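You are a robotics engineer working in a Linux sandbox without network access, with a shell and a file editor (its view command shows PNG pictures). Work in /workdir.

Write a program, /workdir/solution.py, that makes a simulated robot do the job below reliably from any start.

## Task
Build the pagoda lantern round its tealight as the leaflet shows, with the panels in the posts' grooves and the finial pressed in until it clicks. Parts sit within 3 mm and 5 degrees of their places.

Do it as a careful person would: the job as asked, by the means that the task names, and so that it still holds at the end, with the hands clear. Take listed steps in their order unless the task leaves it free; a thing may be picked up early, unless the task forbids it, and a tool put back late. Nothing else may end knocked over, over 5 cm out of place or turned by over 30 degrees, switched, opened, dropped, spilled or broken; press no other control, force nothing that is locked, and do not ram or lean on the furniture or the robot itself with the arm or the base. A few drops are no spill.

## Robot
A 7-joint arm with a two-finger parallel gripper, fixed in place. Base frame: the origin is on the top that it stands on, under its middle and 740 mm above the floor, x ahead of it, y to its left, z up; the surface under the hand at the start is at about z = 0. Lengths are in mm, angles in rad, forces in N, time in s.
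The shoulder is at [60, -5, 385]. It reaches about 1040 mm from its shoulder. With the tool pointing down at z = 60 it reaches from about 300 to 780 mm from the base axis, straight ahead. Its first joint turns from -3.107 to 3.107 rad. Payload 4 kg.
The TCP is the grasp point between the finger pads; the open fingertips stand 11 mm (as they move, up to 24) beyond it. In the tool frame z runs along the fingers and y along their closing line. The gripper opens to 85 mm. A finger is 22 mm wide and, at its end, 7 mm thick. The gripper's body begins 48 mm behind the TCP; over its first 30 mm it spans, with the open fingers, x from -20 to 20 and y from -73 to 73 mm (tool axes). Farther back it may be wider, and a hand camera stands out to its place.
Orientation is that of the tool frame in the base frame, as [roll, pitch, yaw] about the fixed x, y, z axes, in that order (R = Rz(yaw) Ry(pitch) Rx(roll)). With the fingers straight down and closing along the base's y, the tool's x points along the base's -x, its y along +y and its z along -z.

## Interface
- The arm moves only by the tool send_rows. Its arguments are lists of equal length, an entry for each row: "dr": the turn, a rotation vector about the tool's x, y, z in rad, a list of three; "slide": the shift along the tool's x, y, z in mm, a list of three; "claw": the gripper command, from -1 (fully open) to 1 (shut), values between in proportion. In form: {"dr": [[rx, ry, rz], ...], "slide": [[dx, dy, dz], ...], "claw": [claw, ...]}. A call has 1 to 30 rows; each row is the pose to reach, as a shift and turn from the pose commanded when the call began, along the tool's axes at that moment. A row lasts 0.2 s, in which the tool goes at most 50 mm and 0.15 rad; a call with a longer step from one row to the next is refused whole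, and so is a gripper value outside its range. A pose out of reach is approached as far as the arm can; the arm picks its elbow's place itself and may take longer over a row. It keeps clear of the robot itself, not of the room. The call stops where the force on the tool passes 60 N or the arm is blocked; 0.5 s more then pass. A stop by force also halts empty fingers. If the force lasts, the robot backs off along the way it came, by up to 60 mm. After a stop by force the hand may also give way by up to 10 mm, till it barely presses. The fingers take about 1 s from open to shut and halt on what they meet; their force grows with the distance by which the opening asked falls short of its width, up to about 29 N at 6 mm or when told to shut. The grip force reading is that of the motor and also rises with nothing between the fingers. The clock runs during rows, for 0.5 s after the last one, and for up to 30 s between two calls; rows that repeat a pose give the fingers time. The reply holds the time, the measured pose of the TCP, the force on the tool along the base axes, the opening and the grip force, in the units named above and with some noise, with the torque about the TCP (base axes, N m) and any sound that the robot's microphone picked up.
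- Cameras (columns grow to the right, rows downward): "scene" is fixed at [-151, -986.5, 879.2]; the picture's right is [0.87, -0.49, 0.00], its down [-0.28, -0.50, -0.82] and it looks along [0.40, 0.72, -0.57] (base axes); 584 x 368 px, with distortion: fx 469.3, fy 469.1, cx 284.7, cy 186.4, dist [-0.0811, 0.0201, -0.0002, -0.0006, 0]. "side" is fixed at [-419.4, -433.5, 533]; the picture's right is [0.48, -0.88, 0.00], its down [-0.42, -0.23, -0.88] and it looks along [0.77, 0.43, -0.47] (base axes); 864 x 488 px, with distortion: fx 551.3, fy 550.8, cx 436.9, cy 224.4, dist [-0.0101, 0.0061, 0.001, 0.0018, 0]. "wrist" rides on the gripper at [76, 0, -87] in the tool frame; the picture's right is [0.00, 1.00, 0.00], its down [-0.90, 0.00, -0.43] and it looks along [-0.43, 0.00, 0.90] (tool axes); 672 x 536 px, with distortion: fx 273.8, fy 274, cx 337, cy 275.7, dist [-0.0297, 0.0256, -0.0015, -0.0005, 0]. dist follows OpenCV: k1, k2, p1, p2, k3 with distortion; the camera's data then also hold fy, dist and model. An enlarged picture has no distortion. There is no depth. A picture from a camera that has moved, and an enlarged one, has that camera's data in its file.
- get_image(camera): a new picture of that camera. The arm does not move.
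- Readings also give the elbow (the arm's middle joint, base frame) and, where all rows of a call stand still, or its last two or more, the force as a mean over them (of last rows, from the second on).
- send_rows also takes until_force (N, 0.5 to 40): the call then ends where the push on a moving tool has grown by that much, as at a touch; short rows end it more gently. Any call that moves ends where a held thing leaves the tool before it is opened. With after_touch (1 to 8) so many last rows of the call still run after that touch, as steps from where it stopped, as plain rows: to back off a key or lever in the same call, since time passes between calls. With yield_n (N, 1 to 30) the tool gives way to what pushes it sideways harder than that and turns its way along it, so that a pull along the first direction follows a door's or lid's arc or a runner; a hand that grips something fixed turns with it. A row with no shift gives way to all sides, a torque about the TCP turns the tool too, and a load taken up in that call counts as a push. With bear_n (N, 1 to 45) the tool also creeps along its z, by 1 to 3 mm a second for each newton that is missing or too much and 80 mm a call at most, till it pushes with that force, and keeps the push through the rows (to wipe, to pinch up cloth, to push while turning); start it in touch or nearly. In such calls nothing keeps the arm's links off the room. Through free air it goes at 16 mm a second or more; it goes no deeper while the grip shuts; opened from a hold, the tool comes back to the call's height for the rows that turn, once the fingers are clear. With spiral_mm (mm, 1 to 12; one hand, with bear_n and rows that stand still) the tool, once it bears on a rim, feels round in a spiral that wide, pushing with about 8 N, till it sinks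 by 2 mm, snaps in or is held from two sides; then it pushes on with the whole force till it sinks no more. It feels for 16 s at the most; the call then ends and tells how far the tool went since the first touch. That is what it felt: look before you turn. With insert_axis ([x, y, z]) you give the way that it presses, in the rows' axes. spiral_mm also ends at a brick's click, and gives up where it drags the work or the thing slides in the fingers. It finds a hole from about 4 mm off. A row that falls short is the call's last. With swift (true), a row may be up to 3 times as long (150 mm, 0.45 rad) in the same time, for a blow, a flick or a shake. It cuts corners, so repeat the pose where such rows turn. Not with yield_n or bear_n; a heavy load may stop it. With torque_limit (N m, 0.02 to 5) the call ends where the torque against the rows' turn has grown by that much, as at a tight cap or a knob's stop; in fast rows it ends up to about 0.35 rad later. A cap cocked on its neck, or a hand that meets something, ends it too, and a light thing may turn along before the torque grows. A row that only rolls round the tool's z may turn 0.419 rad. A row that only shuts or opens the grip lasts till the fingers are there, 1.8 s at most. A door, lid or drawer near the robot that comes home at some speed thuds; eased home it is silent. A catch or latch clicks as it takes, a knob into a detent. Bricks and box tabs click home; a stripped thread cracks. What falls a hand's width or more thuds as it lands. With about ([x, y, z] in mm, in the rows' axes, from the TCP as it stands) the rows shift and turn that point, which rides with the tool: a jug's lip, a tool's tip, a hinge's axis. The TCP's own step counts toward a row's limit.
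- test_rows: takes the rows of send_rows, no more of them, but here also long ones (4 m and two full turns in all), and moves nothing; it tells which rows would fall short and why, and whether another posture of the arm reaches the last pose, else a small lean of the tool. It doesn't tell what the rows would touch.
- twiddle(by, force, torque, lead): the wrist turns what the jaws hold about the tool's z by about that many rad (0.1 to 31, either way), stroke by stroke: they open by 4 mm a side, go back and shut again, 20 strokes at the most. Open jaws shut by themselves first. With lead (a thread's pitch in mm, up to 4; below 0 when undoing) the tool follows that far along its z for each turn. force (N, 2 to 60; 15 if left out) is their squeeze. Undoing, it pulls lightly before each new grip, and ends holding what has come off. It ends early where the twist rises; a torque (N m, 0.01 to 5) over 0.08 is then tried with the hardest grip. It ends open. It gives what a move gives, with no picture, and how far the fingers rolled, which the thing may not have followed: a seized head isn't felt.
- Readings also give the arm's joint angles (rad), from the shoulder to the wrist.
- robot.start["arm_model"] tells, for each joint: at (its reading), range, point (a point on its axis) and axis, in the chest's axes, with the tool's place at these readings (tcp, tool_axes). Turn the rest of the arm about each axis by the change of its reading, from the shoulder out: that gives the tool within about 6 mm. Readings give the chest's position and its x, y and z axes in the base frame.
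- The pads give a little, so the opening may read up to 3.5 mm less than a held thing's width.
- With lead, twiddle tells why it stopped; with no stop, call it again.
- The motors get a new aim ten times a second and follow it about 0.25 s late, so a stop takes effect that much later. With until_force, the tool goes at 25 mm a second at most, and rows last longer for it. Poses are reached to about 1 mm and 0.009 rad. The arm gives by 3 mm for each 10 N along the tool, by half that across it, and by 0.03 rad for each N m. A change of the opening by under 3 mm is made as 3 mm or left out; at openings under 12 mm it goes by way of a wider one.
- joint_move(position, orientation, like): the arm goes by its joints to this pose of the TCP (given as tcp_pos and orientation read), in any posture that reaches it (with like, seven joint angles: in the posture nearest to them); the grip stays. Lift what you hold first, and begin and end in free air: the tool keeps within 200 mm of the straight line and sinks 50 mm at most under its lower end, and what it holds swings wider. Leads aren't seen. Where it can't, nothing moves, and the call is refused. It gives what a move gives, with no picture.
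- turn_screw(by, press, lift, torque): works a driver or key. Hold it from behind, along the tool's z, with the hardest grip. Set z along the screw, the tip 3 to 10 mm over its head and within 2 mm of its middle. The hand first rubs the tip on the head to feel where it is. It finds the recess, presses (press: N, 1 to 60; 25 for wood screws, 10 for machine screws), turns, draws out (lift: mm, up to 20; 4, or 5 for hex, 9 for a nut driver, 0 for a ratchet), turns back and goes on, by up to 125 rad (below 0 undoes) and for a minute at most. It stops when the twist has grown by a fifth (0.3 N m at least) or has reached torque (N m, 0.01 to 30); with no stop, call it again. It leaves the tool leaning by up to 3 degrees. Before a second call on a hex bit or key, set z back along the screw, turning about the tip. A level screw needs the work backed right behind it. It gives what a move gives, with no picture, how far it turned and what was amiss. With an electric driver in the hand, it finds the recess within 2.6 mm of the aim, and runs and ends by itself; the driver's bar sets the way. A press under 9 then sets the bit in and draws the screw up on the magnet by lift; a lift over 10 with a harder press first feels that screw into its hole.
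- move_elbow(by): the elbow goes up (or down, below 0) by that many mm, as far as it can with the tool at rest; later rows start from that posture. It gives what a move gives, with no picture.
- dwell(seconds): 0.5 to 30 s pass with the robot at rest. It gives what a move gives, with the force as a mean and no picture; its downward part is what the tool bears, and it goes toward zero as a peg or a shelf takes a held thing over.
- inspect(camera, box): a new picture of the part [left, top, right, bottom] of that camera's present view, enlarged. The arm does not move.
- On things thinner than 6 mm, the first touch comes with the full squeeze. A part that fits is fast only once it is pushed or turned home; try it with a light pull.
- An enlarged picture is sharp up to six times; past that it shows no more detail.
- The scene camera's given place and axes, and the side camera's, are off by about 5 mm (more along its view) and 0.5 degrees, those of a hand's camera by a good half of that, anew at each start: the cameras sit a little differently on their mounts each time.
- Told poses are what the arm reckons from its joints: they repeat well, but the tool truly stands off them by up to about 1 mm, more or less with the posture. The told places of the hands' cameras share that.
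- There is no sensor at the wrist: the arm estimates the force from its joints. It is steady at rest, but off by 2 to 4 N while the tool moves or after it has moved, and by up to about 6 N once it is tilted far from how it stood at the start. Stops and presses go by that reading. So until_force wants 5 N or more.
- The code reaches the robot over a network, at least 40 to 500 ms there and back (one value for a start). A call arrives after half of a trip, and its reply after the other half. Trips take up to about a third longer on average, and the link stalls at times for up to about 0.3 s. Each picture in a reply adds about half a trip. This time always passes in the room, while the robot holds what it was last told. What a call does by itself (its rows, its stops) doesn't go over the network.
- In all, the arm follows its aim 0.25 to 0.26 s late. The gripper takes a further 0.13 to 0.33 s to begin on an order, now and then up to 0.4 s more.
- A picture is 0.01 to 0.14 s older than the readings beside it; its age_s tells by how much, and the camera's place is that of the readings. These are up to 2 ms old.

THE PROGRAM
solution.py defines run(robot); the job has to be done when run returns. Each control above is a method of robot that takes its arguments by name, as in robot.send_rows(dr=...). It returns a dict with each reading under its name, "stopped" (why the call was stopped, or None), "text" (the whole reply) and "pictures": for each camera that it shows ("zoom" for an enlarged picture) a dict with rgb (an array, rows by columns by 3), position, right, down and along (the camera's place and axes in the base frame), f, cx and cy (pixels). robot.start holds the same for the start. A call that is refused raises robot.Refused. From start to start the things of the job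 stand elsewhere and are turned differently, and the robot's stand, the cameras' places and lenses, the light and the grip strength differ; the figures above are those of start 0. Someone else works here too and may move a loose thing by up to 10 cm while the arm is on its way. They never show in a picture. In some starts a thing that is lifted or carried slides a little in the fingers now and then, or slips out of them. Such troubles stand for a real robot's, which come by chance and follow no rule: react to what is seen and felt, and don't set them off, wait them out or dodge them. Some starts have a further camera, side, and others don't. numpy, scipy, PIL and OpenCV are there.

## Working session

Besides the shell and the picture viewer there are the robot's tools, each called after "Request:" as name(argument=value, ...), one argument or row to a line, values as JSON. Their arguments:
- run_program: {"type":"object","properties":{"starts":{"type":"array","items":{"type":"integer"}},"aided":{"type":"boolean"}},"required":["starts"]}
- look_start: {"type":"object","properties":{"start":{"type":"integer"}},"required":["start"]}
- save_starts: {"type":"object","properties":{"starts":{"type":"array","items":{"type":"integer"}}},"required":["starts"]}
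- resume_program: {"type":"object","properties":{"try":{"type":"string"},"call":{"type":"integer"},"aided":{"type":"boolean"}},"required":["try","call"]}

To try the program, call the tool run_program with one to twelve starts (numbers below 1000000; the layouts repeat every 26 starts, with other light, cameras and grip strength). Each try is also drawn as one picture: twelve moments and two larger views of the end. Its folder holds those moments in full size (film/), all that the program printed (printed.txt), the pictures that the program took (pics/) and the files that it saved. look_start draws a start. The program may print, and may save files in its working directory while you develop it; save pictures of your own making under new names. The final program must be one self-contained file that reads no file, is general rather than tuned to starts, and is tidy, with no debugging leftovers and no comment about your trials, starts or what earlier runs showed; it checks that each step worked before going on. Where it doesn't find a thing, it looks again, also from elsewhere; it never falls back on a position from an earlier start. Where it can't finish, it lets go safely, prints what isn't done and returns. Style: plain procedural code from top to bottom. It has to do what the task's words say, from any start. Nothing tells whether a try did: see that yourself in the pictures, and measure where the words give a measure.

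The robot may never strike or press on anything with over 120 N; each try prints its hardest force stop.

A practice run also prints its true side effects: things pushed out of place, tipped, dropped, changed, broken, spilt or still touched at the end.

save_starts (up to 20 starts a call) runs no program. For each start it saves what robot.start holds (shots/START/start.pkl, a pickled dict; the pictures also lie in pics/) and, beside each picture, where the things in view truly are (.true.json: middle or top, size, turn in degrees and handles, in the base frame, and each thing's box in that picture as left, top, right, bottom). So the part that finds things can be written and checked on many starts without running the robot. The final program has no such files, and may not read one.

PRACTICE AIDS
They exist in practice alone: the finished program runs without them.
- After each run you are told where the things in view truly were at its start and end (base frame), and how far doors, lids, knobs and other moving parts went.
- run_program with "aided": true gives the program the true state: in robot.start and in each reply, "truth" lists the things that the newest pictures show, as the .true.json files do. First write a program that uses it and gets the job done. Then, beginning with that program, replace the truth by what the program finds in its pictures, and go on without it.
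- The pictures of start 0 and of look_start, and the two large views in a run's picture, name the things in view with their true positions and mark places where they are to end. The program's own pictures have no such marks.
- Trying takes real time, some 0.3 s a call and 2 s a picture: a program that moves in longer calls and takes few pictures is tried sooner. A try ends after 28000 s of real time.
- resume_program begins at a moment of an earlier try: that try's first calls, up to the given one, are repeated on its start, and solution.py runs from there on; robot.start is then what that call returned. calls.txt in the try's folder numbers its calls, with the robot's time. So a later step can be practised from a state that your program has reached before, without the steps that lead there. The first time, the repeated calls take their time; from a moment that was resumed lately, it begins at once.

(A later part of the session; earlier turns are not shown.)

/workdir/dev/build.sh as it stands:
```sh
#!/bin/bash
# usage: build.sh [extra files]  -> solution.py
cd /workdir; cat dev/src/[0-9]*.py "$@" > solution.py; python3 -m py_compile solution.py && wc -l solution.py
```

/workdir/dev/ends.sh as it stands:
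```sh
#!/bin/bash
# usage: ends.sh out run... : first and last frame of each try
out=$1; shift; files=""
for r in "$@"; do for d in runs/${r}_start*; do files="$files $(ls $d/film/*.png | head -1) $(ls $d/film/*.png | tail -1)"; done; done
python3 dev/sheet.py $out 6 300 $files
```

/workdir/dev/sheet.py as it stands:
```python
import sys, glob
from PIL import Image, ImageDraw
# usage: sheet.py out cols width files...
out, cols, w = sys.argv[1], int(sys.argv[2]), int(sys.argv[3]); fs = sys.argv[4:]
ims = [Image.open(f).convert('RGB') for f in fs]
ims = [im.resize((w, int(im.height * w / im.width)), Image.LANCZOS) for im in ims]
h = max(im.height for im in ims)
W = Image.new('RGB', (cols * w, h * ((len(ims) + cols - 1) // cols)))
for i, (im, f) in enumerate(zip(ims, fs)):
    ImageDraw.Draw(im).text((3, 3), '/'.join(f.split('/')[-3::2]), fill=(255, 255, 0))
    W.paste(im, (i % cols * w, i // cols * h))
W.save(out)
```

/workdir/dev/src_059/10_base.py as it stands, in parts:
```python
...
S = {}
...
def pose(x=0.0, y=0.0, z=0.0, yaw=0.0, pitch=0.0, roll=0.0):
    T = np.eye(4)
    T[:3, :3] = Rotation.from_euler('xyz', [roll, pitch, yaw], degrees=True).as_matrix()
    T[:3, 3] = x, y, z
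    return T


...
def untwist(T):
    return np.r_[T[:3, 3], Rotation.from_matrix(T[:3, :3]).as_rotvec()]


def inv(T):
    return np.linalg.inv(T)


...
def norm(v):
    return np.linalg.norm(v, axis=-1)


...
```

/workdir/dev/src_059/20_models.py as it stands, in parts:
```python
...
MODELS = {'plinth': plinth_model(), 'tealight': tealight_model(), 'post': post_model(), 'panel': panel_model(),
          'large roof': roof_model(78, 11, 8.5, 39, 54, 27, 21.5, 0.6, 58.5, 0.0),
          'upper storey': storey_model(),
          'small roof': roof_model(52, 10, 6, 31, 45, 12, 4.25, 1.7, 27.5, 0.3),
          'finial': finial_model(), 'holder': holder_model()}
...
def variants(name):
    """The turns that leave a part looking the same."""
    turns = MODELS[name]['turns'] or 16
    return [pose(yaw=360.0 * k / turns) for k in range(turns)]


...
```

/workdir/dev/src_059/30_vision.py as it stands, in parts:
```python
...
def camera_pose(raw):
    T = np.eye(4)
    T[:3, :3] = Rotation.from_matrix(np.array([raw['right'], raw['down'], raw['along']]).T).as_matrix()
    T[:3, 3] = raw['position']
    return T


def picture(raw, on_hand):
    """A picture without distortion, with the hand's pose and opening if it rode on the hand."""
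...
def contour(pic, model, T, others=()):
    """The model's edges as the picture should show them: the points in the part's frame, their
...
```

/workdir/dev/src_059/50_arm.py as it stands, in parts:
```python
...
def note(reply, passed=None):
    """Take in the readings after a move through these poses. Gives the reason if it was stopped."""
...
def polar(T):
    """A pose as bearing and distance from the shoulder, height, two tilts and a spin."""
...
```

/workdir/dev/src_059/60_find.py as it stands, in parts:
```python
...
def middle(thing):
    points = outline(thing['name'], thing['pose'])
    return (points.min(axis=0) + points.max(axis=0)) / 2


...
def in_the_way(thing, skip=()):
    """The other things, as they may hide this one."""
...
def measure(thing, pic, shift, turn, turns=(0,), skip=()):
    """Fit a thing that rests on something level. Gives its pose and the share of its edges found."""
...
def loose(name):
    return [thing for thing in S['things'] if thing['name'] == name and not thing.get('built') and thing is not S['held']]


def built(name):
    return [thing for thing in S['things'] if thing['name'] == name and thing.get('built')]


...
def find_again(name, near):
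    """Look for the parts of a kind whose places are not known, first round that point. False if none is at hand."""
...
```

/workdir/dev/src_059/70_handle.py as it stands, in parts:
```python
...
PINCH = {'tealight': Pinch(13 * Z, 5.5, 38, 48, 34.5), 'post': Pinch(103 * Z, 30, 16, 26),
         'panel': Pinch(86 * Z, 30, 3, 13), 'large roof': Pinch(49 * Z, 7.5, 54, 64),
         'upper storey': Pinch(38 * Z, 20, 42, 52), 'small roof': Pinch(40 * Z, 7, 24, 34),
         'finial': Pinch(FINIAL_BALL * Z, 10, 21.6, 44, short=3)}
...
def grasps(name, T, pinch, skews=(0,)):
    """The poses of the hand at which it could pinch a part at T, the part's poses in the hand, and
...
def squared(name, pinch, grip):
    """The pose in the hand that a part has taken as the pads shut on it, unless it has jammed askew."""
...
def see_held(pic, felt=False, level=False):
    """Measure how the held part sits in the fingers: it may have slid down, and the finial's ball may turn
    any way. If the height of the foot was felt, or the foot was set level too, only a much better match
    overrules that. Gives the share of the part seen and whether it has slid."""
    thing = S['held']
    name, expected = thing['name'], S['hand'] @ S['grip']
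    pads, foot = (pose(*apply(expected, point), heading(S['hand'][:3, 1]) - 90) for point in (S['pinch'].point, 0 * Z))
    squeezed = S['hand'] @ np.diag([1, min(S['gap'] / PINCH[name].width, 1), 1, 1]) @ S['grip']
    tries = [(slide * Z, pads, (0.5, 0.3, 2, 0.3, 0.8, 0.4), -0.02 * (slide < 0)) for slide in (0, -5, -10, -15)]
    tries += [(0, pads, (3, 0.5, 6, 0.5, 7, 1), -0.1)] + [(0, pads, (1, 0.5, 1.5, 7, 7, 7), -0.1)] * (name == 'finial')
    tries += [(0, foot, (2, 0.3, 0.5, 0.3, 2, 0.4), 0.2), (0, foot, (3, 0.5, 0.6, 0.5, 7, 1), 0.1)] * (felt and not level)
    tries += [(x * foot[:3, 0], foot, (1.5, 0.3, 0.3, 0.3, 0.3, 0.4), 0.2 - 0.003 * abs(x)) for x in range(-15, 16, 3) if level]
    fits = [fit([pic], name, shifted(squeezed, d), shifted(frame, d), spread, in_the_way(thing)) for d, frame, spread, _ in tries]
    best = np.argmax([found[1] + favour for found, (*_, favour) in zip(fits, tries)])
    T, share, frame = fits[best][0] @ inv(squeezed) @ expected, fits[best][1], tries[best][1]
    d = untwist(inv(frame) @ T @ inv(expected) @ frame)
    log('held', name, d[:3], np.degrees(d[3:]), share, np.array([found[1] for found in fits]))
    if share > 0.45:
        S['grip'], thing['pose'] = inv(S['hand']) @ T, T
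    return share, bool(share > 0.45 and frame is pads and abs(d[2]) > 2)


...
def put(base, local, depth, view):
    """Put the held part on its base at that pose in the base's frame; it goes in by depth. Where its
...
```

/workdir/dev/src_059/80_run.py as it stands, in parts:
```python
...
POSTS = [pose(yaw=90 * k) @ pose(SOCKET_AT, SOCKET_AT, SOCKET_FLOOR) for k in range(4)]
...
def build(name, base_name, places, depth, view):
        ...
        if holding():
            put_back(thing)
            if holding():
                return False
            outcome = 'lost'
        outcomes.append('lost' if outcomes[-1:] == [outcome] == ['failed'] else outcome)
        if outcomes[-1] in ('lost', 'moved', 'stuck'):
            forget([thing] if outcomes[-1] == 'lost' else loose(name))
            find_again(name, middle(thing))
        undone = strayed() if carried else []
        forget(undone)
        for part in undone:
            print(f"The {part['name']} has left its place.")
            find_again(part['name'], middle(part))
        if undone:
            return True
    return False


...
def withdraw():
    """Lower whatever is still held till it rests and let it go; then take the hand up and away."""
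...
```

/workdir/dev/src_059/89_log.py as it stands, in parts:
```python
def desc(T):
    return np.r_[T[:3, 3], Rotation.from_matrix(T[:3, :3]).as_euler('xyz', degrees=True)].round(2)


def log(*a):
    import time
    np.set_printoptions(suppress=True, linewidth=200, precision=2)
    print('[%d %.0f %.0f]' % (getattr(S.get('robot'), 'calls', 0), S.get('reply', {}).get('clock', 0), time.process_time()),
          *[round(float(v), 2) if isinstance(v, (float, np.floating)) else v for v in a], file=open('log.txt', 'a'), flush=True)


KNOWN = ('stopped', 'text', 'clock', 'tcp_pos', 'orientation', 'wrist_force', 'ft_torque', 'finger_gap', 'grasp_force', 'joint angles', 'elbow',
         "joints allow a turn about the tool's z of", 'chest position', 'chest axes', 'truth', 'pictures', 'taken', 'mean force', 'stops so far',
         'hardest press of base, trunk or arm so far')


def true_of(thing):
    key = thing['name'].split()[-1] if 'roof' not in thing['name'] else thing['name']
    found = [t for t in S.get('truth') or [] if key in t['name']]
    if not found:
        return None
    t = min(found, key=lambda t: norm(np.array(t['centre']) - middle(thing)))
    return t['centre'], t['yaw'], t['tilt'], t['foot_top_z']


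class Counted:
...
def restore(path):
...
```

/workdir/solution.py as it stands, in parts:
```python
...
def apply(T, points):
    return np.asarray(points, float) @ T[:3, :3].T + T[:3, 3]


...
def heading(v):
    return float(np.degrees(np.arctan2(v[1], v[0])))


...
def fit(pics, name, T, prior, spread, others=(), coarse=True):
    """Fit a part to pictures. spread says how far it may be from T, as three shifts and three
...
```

```bash
cd /workdir && awk '$1>=178 && $1<=203' runs/060_start222/joints.txt | sed 's/  */ /g' | cut -c1-120; grep -E "take tealight|held tealight|set down|placed tealight|large roof|strayed" runs/060_start222/log.txt | grep -vE "base |  post top|plan|fallen|examine" | sed 's/  */ /g' | awk -F'[] []' '$2>200' | cut -c1-150 | head -24; cat runs/05[4-8]_start*/log.txt runs/060_start*/log.txt | grep "set down" | awk '{printf "%s ", $NF}'
```

```text
178 send_rows [339. -90. 73.] [0.01 0.82 0.08 2.14 0.43 0.48 0.38] 48.3 0.0
179 send_rows [329. -99. 38.] [0.02 0.92 0.13 2.16 0.46 0.36 0.35] 48.3 0.2
180 send_rows [329. -99. 38.] [0.03 0.92 0.14 2.17 0.46 0.35 0.34] 37.2 7.2
181 send_rows [329. -99. 38.] [0.03 0.92 0.14 2.17 0.46 0.35 0.34] 37.2 7.3
182 send_rows [329. -99. 53.] [0.01 0.87 0.12 2.17 0.45 0.4 0.36] 37.2 7.2
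183 send_rows [360. -99. 68.] [-0.5 0.87 0.02 2. -0.35 0.64 -0.21] 37.2 7.7
185 send_rows [359. -98. 58.] [-0.49 0.89 0.02 2. -0.36 0.61 -0.21] 37.2 7.4
186 send_rows [359. -99. 83.] [-0.48 0.82 0.04 2.01 -0.35 0.66 -0.22] 37.2 8.0
187 send_rows [359. -99. 80.] [-0.46 0.83 0.03 2. -0.31 0.66 -0.2 ] 37.2 7.4
188 send_rows [358. -99. 67.] [-0.36 0.88 0.02 1.94 -0.11 0.7 -0.04] 37.2 7.8
190 send_rows [358. -99. 54.] [-0.36 0.91 0.02 1.93 -0.11 0.67 -0.04] 37.2 7.2
191 send_rows [358. -99. 80.] [-0.36 0.85 0.02 1.94 -0.11 0.73 -0.04] 37.2 7.5
192 send_rows [365. -94. 78.] [-0.32 0.86 0.02 1.92 -0.07 0.73 -0.03] 37.2 7.8
193 send_rows [398. -59. 64.] [-0.14 0.91 -0.01 1.83 0.09 0.76 0.06] 37.2 6.8
195 send_rows [398. -60. 45.] [-0.14 0.96 -0.01 1.83 0.09 0.73 0.05] 37.2 8.2
196 send_rows [399. -60. 70.] [-0.14 0.9 -0.01 1.83 0.09 0.78 0.06] 37.2 7.9
197 send_rows [395. -80. 69.] [-0.2 0.9 0. 1.83 0.06 0.78 0.06] 37.2 8.0
198 send_rows [ 358. -179. 63.] [-0.5 0.92 0.06 1.82 -0.06 0.77 0.07] 37.2 7.8
200 send_rows [ 359. -179. 34.] [-0.5 0.98 0.06 1.81 -0.06 0.72 0.07] 37.2 7.4
201 send_rows [ 359. -179. 34.] [-0.5 0.98 0.06 1.81 -0.06 0.72 0.07] 48.3 0.1
202 send_rows [ 370. -186. 68.] [-0.5 0.92 0.06 1.77 -0.06 0.82 0.07] 48.3 0.0
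203 send_rows [ 370. -186. 68.] [-0.5 0.92 0.06 1.77 -0.06 0.82 0.07] 85.2 0.1
[236 612 100] take tealight [ 367.06 -184.21 19.42 176.88 -89.6 153.16] moved [ 0.9 -0.6 0. ] 0.89 true None
[243 628 100] held tealight [-0.38 0.17 0.64] [-0. -0.58 0.02] 0.93 [0.93 0.88 0.28 0.17 0.85]
[244 633 100] set down 1.1
[253 655 101] take tealight [ 360.42 -186.97 19.4 -163.95 -89.79 74.05] moved [0.4 0.42 1.03] 0.9 true None
[262 681 102] held tealight [-0.1 0.02 0.75] [-0.02 -0.31 -0. ] 0.91 [0.91 0.9 0.55 0.54 0.91]
[268 696 102] placed tealight [-0.01 0.02 0.64 -0.43 -0.75 -0.06] 0.94 true None
[414 1069 120] take large roof [513.05 175.14 0.1 -0.1 -0.06 78.03] moved [-0.5 0.56 -0.71] 0.98 true None
[420 1082 120] LOST large roof [492.1 192.6 212.5 179.87 0.13 -6.21] true None
[436 1123 123] confirm large roof [516.25 173.38 0.63 -0.14 -0.13 78.24] 0.96
[456 1150 126] strayed [] 1
[460 1166 127] take large roof [515.71 173.37 -0.13 -0.08 -0.06 78.2 ] moved [-0.12 0.52 -0.76] 0.97 true None
[466 1181 127] LOST large roof [ 331.7 278.3 212.8 -179.93 0.23 36.7 ] true None
[479 1213 130] confirm large roof [365.17 274.89 0.6 0.02 -0.12 22.06] 0.94
[499 1238 133] strayed [] 1
[503 1252 134] take large roof [365. 274.87 0.18 -0. -0.09 22.02] moved [-0.16 0.04 -0.42] 0.98 true None
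[510 1269 135] held large roof [ 0.02 0.02 -0.01] [-0.02 -0.32 0.11] 0.96 [0.96 0.96 0.49 0.49 0.96]
[516 1285 135] placed large roof [ 0.16 0.01 -0.09 0.12 0.08 0.16] 0.99 true None
0.69 0.54 1.08 -0.3 0.53 1.92 -0.04 -0.31 0.29 0.34 -0.37 0.6 0.38 -0.1 -0.47 0.87 0.57 0.78 -0.15 0.13 0.9 -0.4 0.07 -0.14 20.58 20.64 11.7 0.84 1.1 1.73 
```

```bash
cd /workdir && ls runs/060_start222/pics/*.png | xargs -n1 basename | sed 's/.png//' | awk -F_ '$1>175 && $1<235' | tr '\n' ' '; python3 dev/sheet.py out/c4.png 4 400 $(ls runs/060_start222/pics/*.png | awk -F'[/_]' '$5>185 && $5<232' | head -8); dev/ends.sh out/e1.png 060
```

```text
176_wrist 182_wrist 183_zoom 186_wrist 188_wrist 191_wrist 198_wrist 202_wrist 203_zoom 206_wrist 207_zoom 208_zoom 215_zoom 223_zoom 228_zoom 233_zoom 
```

View /workdir/out/c4.png

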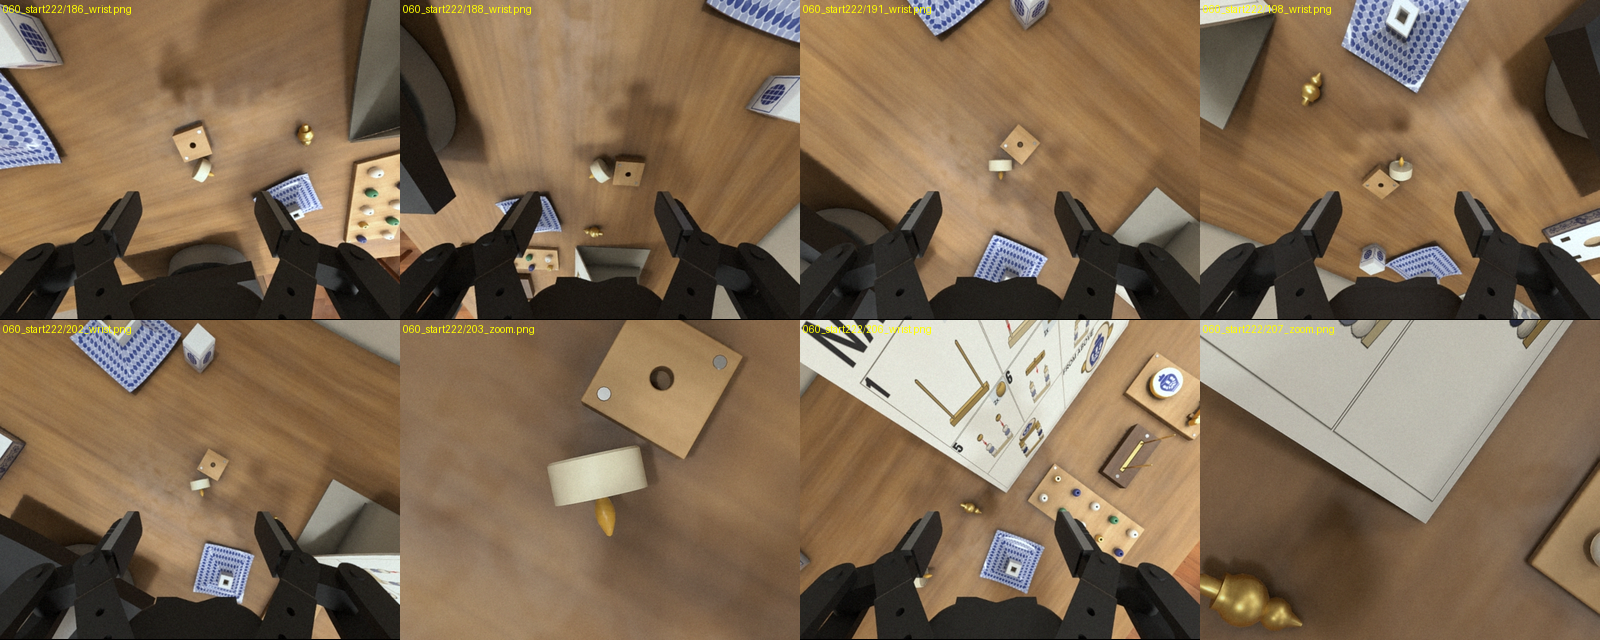

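```bash
cd /workdir && cat dev/src/[0-9]*.py > /tmp/devsol.py && cat > dev/t49.py <<'E'
import json, sys, os
exec(open('/tmp/devsol.py').read())
from PIL import Image, ImageDraw
np.set_printoptions(suppress=True, linewidth=200, precision=2)
def log(*a): print(*a)
restore('/workdir/runs/060_start183/state_5_168.pkl.gz')
D='/workdir/runs/059_start183/pics/'
def load(n, gap):
    raw=json.load(open(D+n+'.json')); raw['rgb']=np.array(Image.open(D+n+'.png').convert('RGB'))
    S['gap']=gap; S['hand']=camera_pose(raw)@inv(S['told mount'])
    return picture(raw, True)
pic=load('243_zoom',26)
post=loose('post')[0]
best=max(((measure(dict(name='post',pose=pose(295,y,8,0)),pic,2,3)) for y in (389,443,497,551)),key=lambda m:m[1])
T=best[0]; print(desc(T),best[1], polar(S['hand']))
picks,grips,_=grasps('post',T,PINCH['post'])
k=np.argmin(norm((picks[:,:3,:3]-S['hand'][:3,:3]).reshape(-1,9))); print(desc(grips[k]), untwist(inv(S['hand'])@picks[k]))
S.update(held=post,pinch=PINCH['post'],grip=squared('post',PINCH['post'],grips[k]))
grip0=S['grip']
ims=[]
for i,n in enumerate(('253_zoom','259_zoom','265_zoom','310_zoom')):
    pic=load(n,15.2); print(n,polar(S['hand']))
    print(see_held(pic, i>0))
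    _,uv,_,_=contour(pic,MODELS['post'],S['hand']@S['grip'],in_the_way(post))
    im=Image.fromarray(np.uint8(pic['rgb'])); d=ImageDraw.Draw(im)
    for u,v in uv: d.ellipse([u-1,v-1,u+1,v+1],fill=(255,255,0))
    ims.append(im.resize((480,383)))
W=Image.new('RGB',(1920,383)); [W.paste(im,(480*i,0)) for i,im in enumerate(ims)]; W.save('/workdir/out/c5.png')
E
cd /tmp && python3 /workdir/dev/t49.py 2>&1 | head -30
```

```text
[297.18 550.91   6.56   0.01  -0.21  -0.05] 0.9512195121951219 [ 69.83 587.12 159.89 -32.18 -11.34 109.26]
[ 57.29   0.    98.85 180.   -33.79 180.  ] [-0.27  0.12 47.71 -0.01  0.   -0.01]
253_zoom [ 70.72 194.46 152.58  32.81   9.16 -74.01]
held post [ 0.08 -0.79 -3.15] [-0.23 -0.75  0.13] 0.40331491712707185 [0.36 0.4  0.4  0.34 0.45]
(0.40331491712707185, False)
259_zoom [ 69.2  196.66 153.13  17.69   6.26 -71.61]
held post [-0.51 -0.26  0.03] [ 0.07 -0.43  0.05] 0.31666666666666665 [0.23 0.24 0.23 0.23 0.34 0.32 0.29]
(0.31666666666666665, False)
265_zoom [ 69.13 196.47 153.84  17.54   6.55 -71.87]
held post [ 1.27 -0.18  0.  ] [ 0.31 -0.74 -0.12] 0.24444444444444444 [0.28 0.27 0.2  0.23 0.33 0.24 0.24]
(0.24444444444444444, False)
310_zoom [ 69.28 196.72 153.57  17.6    6.58 -71.85]
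held post [-3.05 -0.1   8.58] [-0.97 16.92  1.09] 0.6160714285714286 [0.27 0.25 0.22 0.26 0.62 0.3  0.37]
(0.6160714285714286, True)
```

View /workdir/out/c5.png

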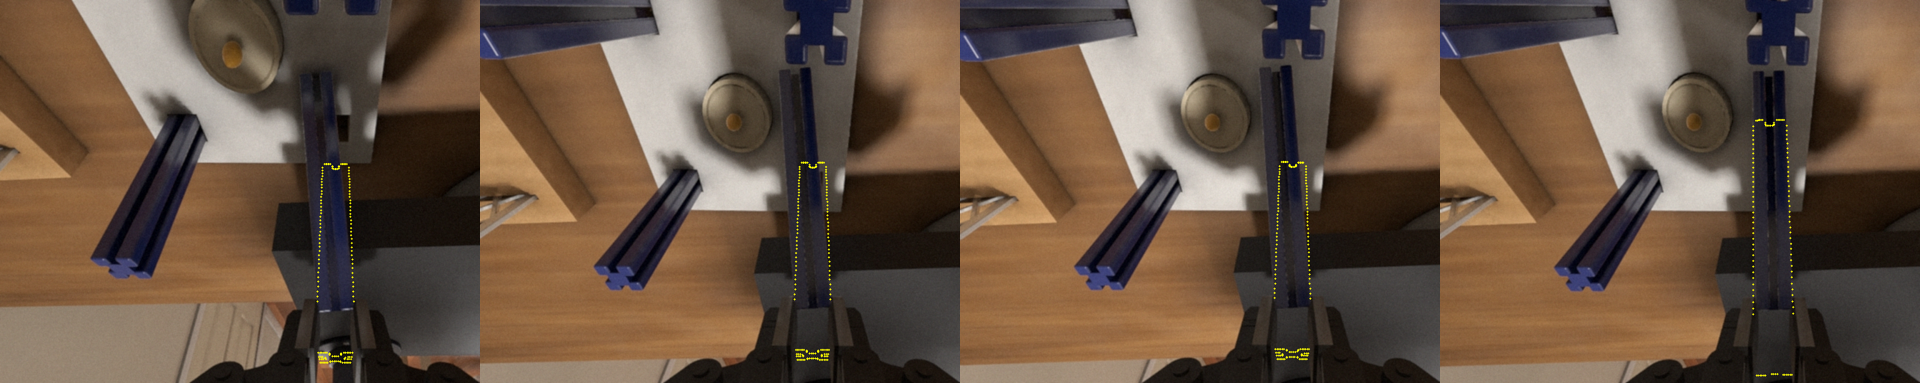

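```bash
cd /workdir && python3 - <<'E'
s=open('dev/t49.py').read()
s=s[:s.index("ims=[]")]+'''
import time
ims=[]
for i,n in enumerate(('253_zoom','259_zoom','265_zoom','310_zoom')):
    pic=load(n,15.2); expected=S['hand']@grip0
    pads=pose(*apply(expected,S['pinch'].point),heading(S['hand'][:3,1])-90)
    res=[]; t=time.time()
    for slide,swing in product((0,-10,-20),(-30,-15,0,15,30)):
        T0=pads@pose(pitch=swing)@pose(z=slide)@inv(pads)@expected
        T,share,_=fit([pic],'post',T0,pads,(3,0.7,5,2,7,2),in_the_way(post))
        d=untwist(inv(pads)@T@inv(expected)@pads); res.append((share,slide,swing,d,T))
    res.sort(key=lambda r:-r[0]); print(n,round(time.time()-t,1))
    for r in res[:4]: print('  ',round(r[0],2),r[1],r[2],r[3][:3],np.degrees(r[3][3:]))
    _,uv,_,_=contour(pic,MODELS['post'],res[0][4],in_the_way(post))
    im=Image.fromarray(np.uint8(pic['rgb'])); d=ImageDraw.Draw(im)
    for u,v in uv: d.ellipse([u-1,v-1,u+1,v+1],fill=(255,255,0))
    ims.append(im.resize((480,383)))
W=Image.new('RGB',(1920,383)); [W.paste(im,(480*i,0)) for i,im in enumerate(ims)]; W.save('/workdir/out/c5.png')
'''
open('dev/t50.py','w').write(s)
E
cd /tmp && python3 /workdir/dev/t50.py 2>&1 | head -30; cd /workdir; cat runs/05[4-8]_start*/log.txt runs/060_start*/log.txt | grep "] held " | sed 's/  */ /g' | awk -F'[][]' '{n=$3; s=$7+0; c[n]++; if(s<0.7)l[n]++; if(s<0.55)m[n]++; if(s<0.45)k[n]++} END{for(n in c)print n,c[n],l[n]+0,m[n]+0,k[n]+0}'; sed -n '/^def find_again/,/^# ----/p' solution.py
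```

```text
[297.18 550.91   6.56   0.01  -0.21  -0.05] 0.9512195121951219 [ 69.83 587.12 159.89 -32.18 -11.34 109.26]
[ 57.29   0.    98.85 180.   -33.79 180.  ] [-0.27  0.12 47.71 -0.01  0.   -0.01]
253_zoom 2.4
   0.77 -20 15 [ -3.68  -0.96 -22.13] [-5.01 23.95  0.7 ]
   0.75 -20 30 [ -3.91  -0.98 -22.  ] [-5.34 23.8   1.21]
   0.65 0 30 [-2.52  0.26 -3.56] [-4.72 19.75  0.86]
   0.62 -10 15 [-6.14 -0.21 -5.35] [-4.7  17.07  0.26]
259_zoom 2.5
   0.75 -20 15 [-11.31  -0.83 -18.06] [-4.24 23.73  2.53]
   0.75 -10 30 [-10.12  -0.48 -19.13] [-4.15 24.72  3.09]
   0.72 -20 0 [ -7.1   -0.99 -21.31] [-4.65 23.74  1.08]
   0.65 -20 30 [ -9.95  -0.52 -19.29] [-4.09 24.8   2.67]
265_zoom 2.3
   0.75 -10 15 [ -7.44  -0.66 -20.94] [-4.27 24.24  1.64]
   0.75 -20 15 [ -7.79  -0.74 -20.65] [-4.25 24.02  1.53]
   0.71 -20 0 [ -8.93  -0.91 -19.78] [-4.49 22.89  0.89]
   0.68 0 15 [-4.74  0.01 -5.54] [-3.99 19.01  1.71]
310_zoom 2.3
   0.75 -10 30 [ -9.47  -0.33 -19.36] [-0.72 24.36  1.38]
   0.73 -20 15 [ -9.97  -0.33 -18.92] [-0.74 23.98  1.3 ]
   0.73 -20 30 [ -9.58  -0.34 -19.27] [-0.72 24.28  1.35]
   0.72 -20 0 [ -6.75  -0.18 -21.32] [-1.56 23.34  0.41]
 held large roof  73 0 0 0
 held panel  398 6 2 2
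 held tealight  78 0 0 0
 held post  316 0 0 0
 held small roof  70 0 0 0
 held finial  97 5 0 0
 held upper storey  84 2 0 0
def find_again(name, near):
    """Look for the parts of a kind whose places are not known, first round that point. False if none is at hand."""
    missing = KIT[name] - len(built(name)) - len(loose(name))
    set_gap(85)
    if near is not None:
        missing = find_round(name, missing, near)
    if missing:
        pics = survey()
        missing = find(name, missing, pics)
        for T in fallen_guesses(pics, name, SHOULDER, 850, 7.0)[:3] if missing else ():
            missing = missing and find_round(name, missing, middle(dict(name=name, pose=T)), True)
    return bool(loose(name))


# ---------------------------------------------------------------- taking parts
```

View /workdir/out/c5.png

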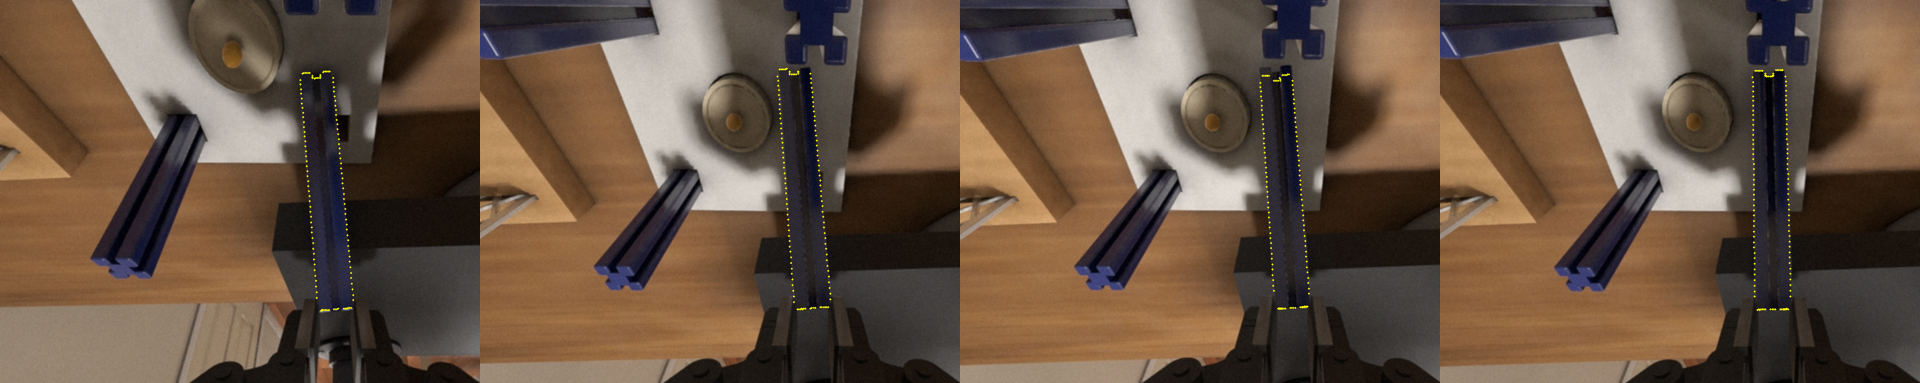

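```bash
cd /workdir && python3 - <<'E'
p='dev/src/70_handle.py'; s=open(p).read()
a="""    best = np.argmax([found[1] + favour for found, (*_, favour) in zip(fits, tries)])
"""
b="""    if name == 'post' and max(found[1] for found in fits) < 0.7:
        for slide, swing in product((0, -10, -20), (-30, -15, 0, 15, 30)):
            tries.append((0, pads, (3, 0.7, 5, 2, 7, 2), -0.1))
            swung = pads @ pose(pitch=swing) @ pose(z=slide) @ inv(pads) @ squeezed
            fits.append(fit([pic], name, swung, pads, tries[-1][2], in_the_way(thing)))
"""
assert s.count(a)==1; s=s.replace(a,b+a)
a='''it may have slid down, and the finial's ball may turn
    any way. If the height of the foot was felt, or the foot was set level too, only a much better match
    overrules that. Gives the share of the part seen and whether it has slid."""'''
b='''it may have slid down, a post may swing, and the
    finial's ball may turn any way. If the height of the foot was felt, or the foot was set level too, only
    a much better match overrules that. Gives the share of the part seen and whether it has slid."""'''
assert s.count(a)==1; s=s.replace(a,b); open(p,'w').write(s)
p='dev/src/80_run.py'; s=open(p).read()
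a="""            find_again(name, middle(thing))
        undone"""
b="""            find_again(name, middle(thing))
            looked = False
        undone"""
assert s.count(a)==1; open(p,'w').write(s.replace(a,b))
E
cat dev/resume.sh; grep -E "inspect|get_image" runs/059_start183/calls.txt | awk '$1>150 && $1<300{printf "%s ",$1}'; echo; grep -n "" runs/059_start183/calls.txt | sed -n '203,215p' | cut -d: -f2 | tr '\n' ';'
```

```text
#!/bin/bash
# usage: resume.sh state-file  -> solution.py that goes on from that state
cd /workdir; cat > /tmp/res.py <<EOT


def run(robot):
    restore('/workdir/$1')
    S["robot"] = Counted(robot, S["calls"])
    undone = finish()
    withdraw()
    print(undone)
EOT
dev/build.sh /tmp/res.py
152 160 166 169 177 183 187 195 201 205 214 220 226 232 238 244 250 256 262 268 274 278 284 288 290 293 295 297 299 
203 435.6 s send_rows;204 437.8 s send_rows;205 437.9 s inspect;206 439.5 s send_rows;207 443.1 s send_rows;208 445.1 s send_rows;209 446.4 s send_rows;210 449.0 s send_rows;211 456.1 s send_rows;212 458.6 s send_rows;213 462.4 s send_rows;214 462.5 s inspect;215 465.3 s send_rows;
```

```bash
cd /workdir && cat > /tmp/res.py <<'E'


def run(robot):
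    restore('/workdir/runs/060_start183/state_5_168.pkl.gz')
    S['robot'], S['claw'] = Counted(robot, 213), 1.0
    note(robot.start)
    post, base = loose('post')[0], built('plinth')[0]
    S.update(held=post, pinch=PINCH['post'], grip=pose(57.29, 0, 98.85, 180, -33.79, 180))
    options = [local @ v for local in POSTS for v in variants('post')
               if all(norm((base['pose'] @ local - other['pose'])[:3, 3]) > 15 for other in built('post'))]
    local = min(options, key=lambda o: norm(untwist(inv(base['pose'] @ o) @ S['hand'] @ S['grip'])[3:]))
    log('start', untwist(inv(base['pose'] @ local) @ S['hand'] @ S['grip']))
    print(put(base, local, 16, (20, 0, 16)))
    withdraw()
E
dev/build.sh /tmp/res.py
```

```text
2283 solution.py
```

Request:
resume_program(
  try="059_start183",
  call=213,
)

```text
start 183: the program ran to its end; ended at 519 s after 27 calls; force stops 0; side effects: none; picture: runs/061_start183/film.png
truly, at the start (base frame, mm): lantern plinth middle [183.0, 225.0, 12.0], turned -3.0 degrees; battery tealight middle [311.0, -95.0, 17.0], turned 92.0 degrees; grooved post middle [295.0, 551.0, 66.0], turned -90.0 degrees; fretwork panel middle [135.0, 536.0, 57.0], turned -90.0 degrees; grooved post middle [295.0, 497.0, 66.0], turned -90.0 degrees; fretwork panel middle [135.0, 424.0, 57.0], turned -90.0 degrees; grooved post middle [295.0, 443.0, 66.0], turned -90.0 degrees; fretwork panel middle [215.0, 536.0, 57.0], turned -90.0 degrees; grooved post middle [295.0, 389.0, 66.0], turned -90.0 degrees; fretwork panel middle [215.0, 424.0, 57.0], turned -90.0 degrees; large roof middle [346.0, -306.0, 27.0], turned -178.0 degrees; upper storey middle [241.0, -97.0, 25.0], turned -57.0 degrees; small roof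 middle [73.0, -261.0, 23.0], turned -121.0 degrees; brass finial middle [251.0, 25.0, 10.0], turned -128.0 degrees
truly, at the end (base frame, mm): lantern plinth middle [183.0, 225.0, 12.0], turned -3.0 degrees; battery tealight middle [182.0, 225.0, 35.0], turned 178.0 degrees; grooved post middle [136.0, 183.0, 66.0], turned 87.0 degrees; fretwork panel middle [135.0, 536.0, 57.0], turned -90.0 degrees; grooved post middle [141.0, 271.0, 66.0], turned -93.0 degrees; fretwork panel middle [135.0, 424.0, 57.0], turned -90.0 degrees; grooved post middle [229.0, 266.0, 66.0], turned -93.0 degrees; fretwork panel middle [215.0, 536.0, 57.0], turned -90.0 degrees; grooved post middle [224.0, 178.0, 66.0], turned -93.0 degrees; fretwork panel middle [215.0, 424.0, 57.0], turned -90.0 degrees; large roof middle [346.0, -306.0, 27.0], turned -178.0 degrees; upper storey middle [241.0, -97.0, 25.0], turned -57.0 degrees; small roof middle [73.0, -261.0, 23.0], turned -121.0 degrees; brass finial middle [251.0, 25.0, 10.0], turned -128.0 degrees
The post has slid in the fingers.
failed
```

```bash
cd /workdir && cp dev/final_059.py solution.py; sed 's/  */ /g' runs/061_start183/log.txt | cut -c1-210 | head -30; sed 's/  */ /g' runs/061_start183/joints.txt | cut -c1-100 | tail -14; ls runs/061_start183/pics | grep png | tail -8 | tr '\n' ' '
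```

```text
[213 462 1] start [20.62 0.15 31.71 -0. -0. -0. ]
[215 464 3] held post [ -3.49 -0.79 -22.28] [-4.82 24.12 1.51] 0.76 [0.41 0.41 0.34 0.31 0.52 0.49 0.47 0.56 0.65 0.65 0.41 0.56 0.49 0.68 0.62 0.55 0.61 0.56 0.75 0.76]
[215 464 3] base plinth [182.57 224.81 -0.73 0.04 0.2 -3.27] [0.06 0.63 0.11] 0.92
[217 470 3] lined up [0.12 0.57] [ 0.4 -0.06 -0.06]
[218 473 3] lowered [ 0.68 -0.69 15.8 ] [-0.07 -0.09 -0.16] True [0.9, -0.2, -1.2]
[218 473 3] MISSED post 15.8 feeling
[221 477 4] held post [-1.96 0.29 0.21] [-0. -0.34 -0.06] 0.79 [0.7 0.69 0.52 0.52 0.78 0.79 0.69]
[221 477 4] base plinth [182.19 225.13 -0.82 0.03 0.18 -3.11] [-0.4 0.3 -0.09] 0.87
[223 482 4] lined up [-0.33 -0.21] [-0.09 0.09 0.31]
[224 484 4] lowered [-0.6 -0.27 16.46] [-0.07 0.07 0.25] True [0.1, -0.2, -1.2]
[224 484 4] MISSED post 16.46 
[227 488 5] held post [-0.29 0.36 0.51] [ 0.13 -0.84 -0.08] 0.75 [0.68 0.72 0.54 0.51 0.78 0.75 0.75]
[227 488 5] base plinth [182.42 225.08 -0.68 0.04 0.18 -3.1 ] [ 0.23 -0.03 0.14] 0.89
[229 493 5] lined up [1.69 0.19] [ 0.14 -0.33 0.23]
[230 495 5] lowered [ 1.13 0.17 16.25] [ 0.13 -0.23 0.31] True [-0.2, 0.2, -1.3]
[230 495 5] MISSED post 16.25 
[233 499 9] held post [-0.51 0.25 -1.41] [ 3.83 11.5 -1.64] 0.83 [0.41 0.4 0.18 0.17 0.68 0.42 0.36 0.53 0.54 0.81 0.83 0.83 0.52 0.53 0.79 0.81 0.82 0.47 0.53 0.58 0.69 0.7 ]
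[233 499 9] base plinth [182.48 225.18 -0.59 0.03 0.19 -3.06] [0.06 0.1 0.09] 0.91
[235 507 9] lined up [0.65 0.98] [ 0.21 -0.08 0.11]
[236 510 9] lowered [ 0.25 0.12 13.15] [0.13 0.06 0.13] True [1.3, 1.1, -3.3]
[239 514 10] placed post [-3.53 -3.27 -6.9 0.04 3.74 0.67] 0.98 true None
224 send_rows [151. 185. 155.] [ 0.48 0.95 -0. 2.02 -0.44 1.17 -0.19] 16.0 34.7
225 send_rows [151. 184. 171.] [ 0.47 0.91 -0. 2.02 -0.43 1.2 -0.21] 16.0 34.8
226 send_rows [132. 186. 172.] [ 0.48 0.9 -0.02 2.08 -0.46 1.14 -0.2 ] 16.0 34.8
228 send_rows [148. 184. 171.] [ 0.48 0.9 -0. 2.04 -0.43 1.18 -0.21] 16.0 35.7
229 send_rows [148. 185. 160.] [ 0.48 0.93 -0.01 2.03 -0.44 1.16 -0.2 ] 16.0 34.5
230 send_rows [148. 185. 155.] [ 0.48 0.94 -0.01 2.03 -0.44 1.15 -0.2 ] 16.0 35.2
231 send_rows [148. 185. 171.] [ 0.48 0.9 -0.01 2.04 -0.43 1.18 -0.21] 16.0 34.6
232 send_rows [129. 186. 172.] [ 0.5 0.88 -0.02 2.09 -0.46 1.13 -0.21] 16.0 34.7
234 send_rows [153. 183. 171.] [ 0.4 1.05 -0.05 1.92 -0.41 1.34 -0.13] 16.0 35.4
235 send_rows [152. 183. 158.] [ 0.4 1.08 -0.05 1.9 -0.4 1.32 -0.12] 16.0 35.0
236 send_rows [154. 183. 151.] [ 0.4 1.1 -0.05 1.9 -0.4 1.31 -0.12] 16.0 35.2
237 send_rows [153. 183. 151.] [ 0.4 1.1 -0.05 1.9 -0.4 1.31 -0.12] 26.0 0.0
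238 send_rows [186. 183. 164.] [ 0.38 1.08 -0.03 1.81 -0.37 1.42 -0.14] 26.0 0.1
240 send_rows [288. 328. 440.] [ 1. 0.21 0.06 1.51 -0.01 1.42 0.02] 26.0 0.1
255_zoom.png 261_wrist.png 268_wrist.png 274_wrist.png 281_zoom.png 
```

```bash
cd /workdir && dev/final.sh && diff dev/final_059.py solution.py; cp solution.py dev/final_062.py; rm -rf dev/src_062; cp -r dev/src dev/src_062; md5sum solution.py
```

```text
2136 solution.py
1632,1634c1632,1634
<     """Measure how the held part sits in the fingers: it may have slid down, and the finial's ball may turn
<     any way. If the height of the foot was felt, or the foot was set level too, only a much better match
<     overrules that. Gives the share of the part seen and whether it has slid."""
---
>     """Measure how the held part sits in the fingers: it may have slid down, a post may swing, and the
>     finial's ball may turn any way. If the height of the foot was felt, or the foot was set level too, only
>     a much better match overrules that. Gives the share of the part seen and whether it has slid."""
1643a1644,1648
>     if name == 'post' and max(found[1] for found in fits) < 0.7:
>         for slide, swing in product((0, -10, -20), (-30, -15, 0, 15, 30)):
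>             tries.append((0, pads, (3, 0.7, 5, 2, 7, 2), -0.1))
>             swung = pads @ pose(pitch=swing) @ pose(z=slide) @ inv(pads) @ squeezed
>             fits.append(fit([pic], name, swung, pads, tries[-1][2], in_the_way(thing)))
2034a2040
>             looked = False
771679040625710ecf0456bd781782be  solution.py
```

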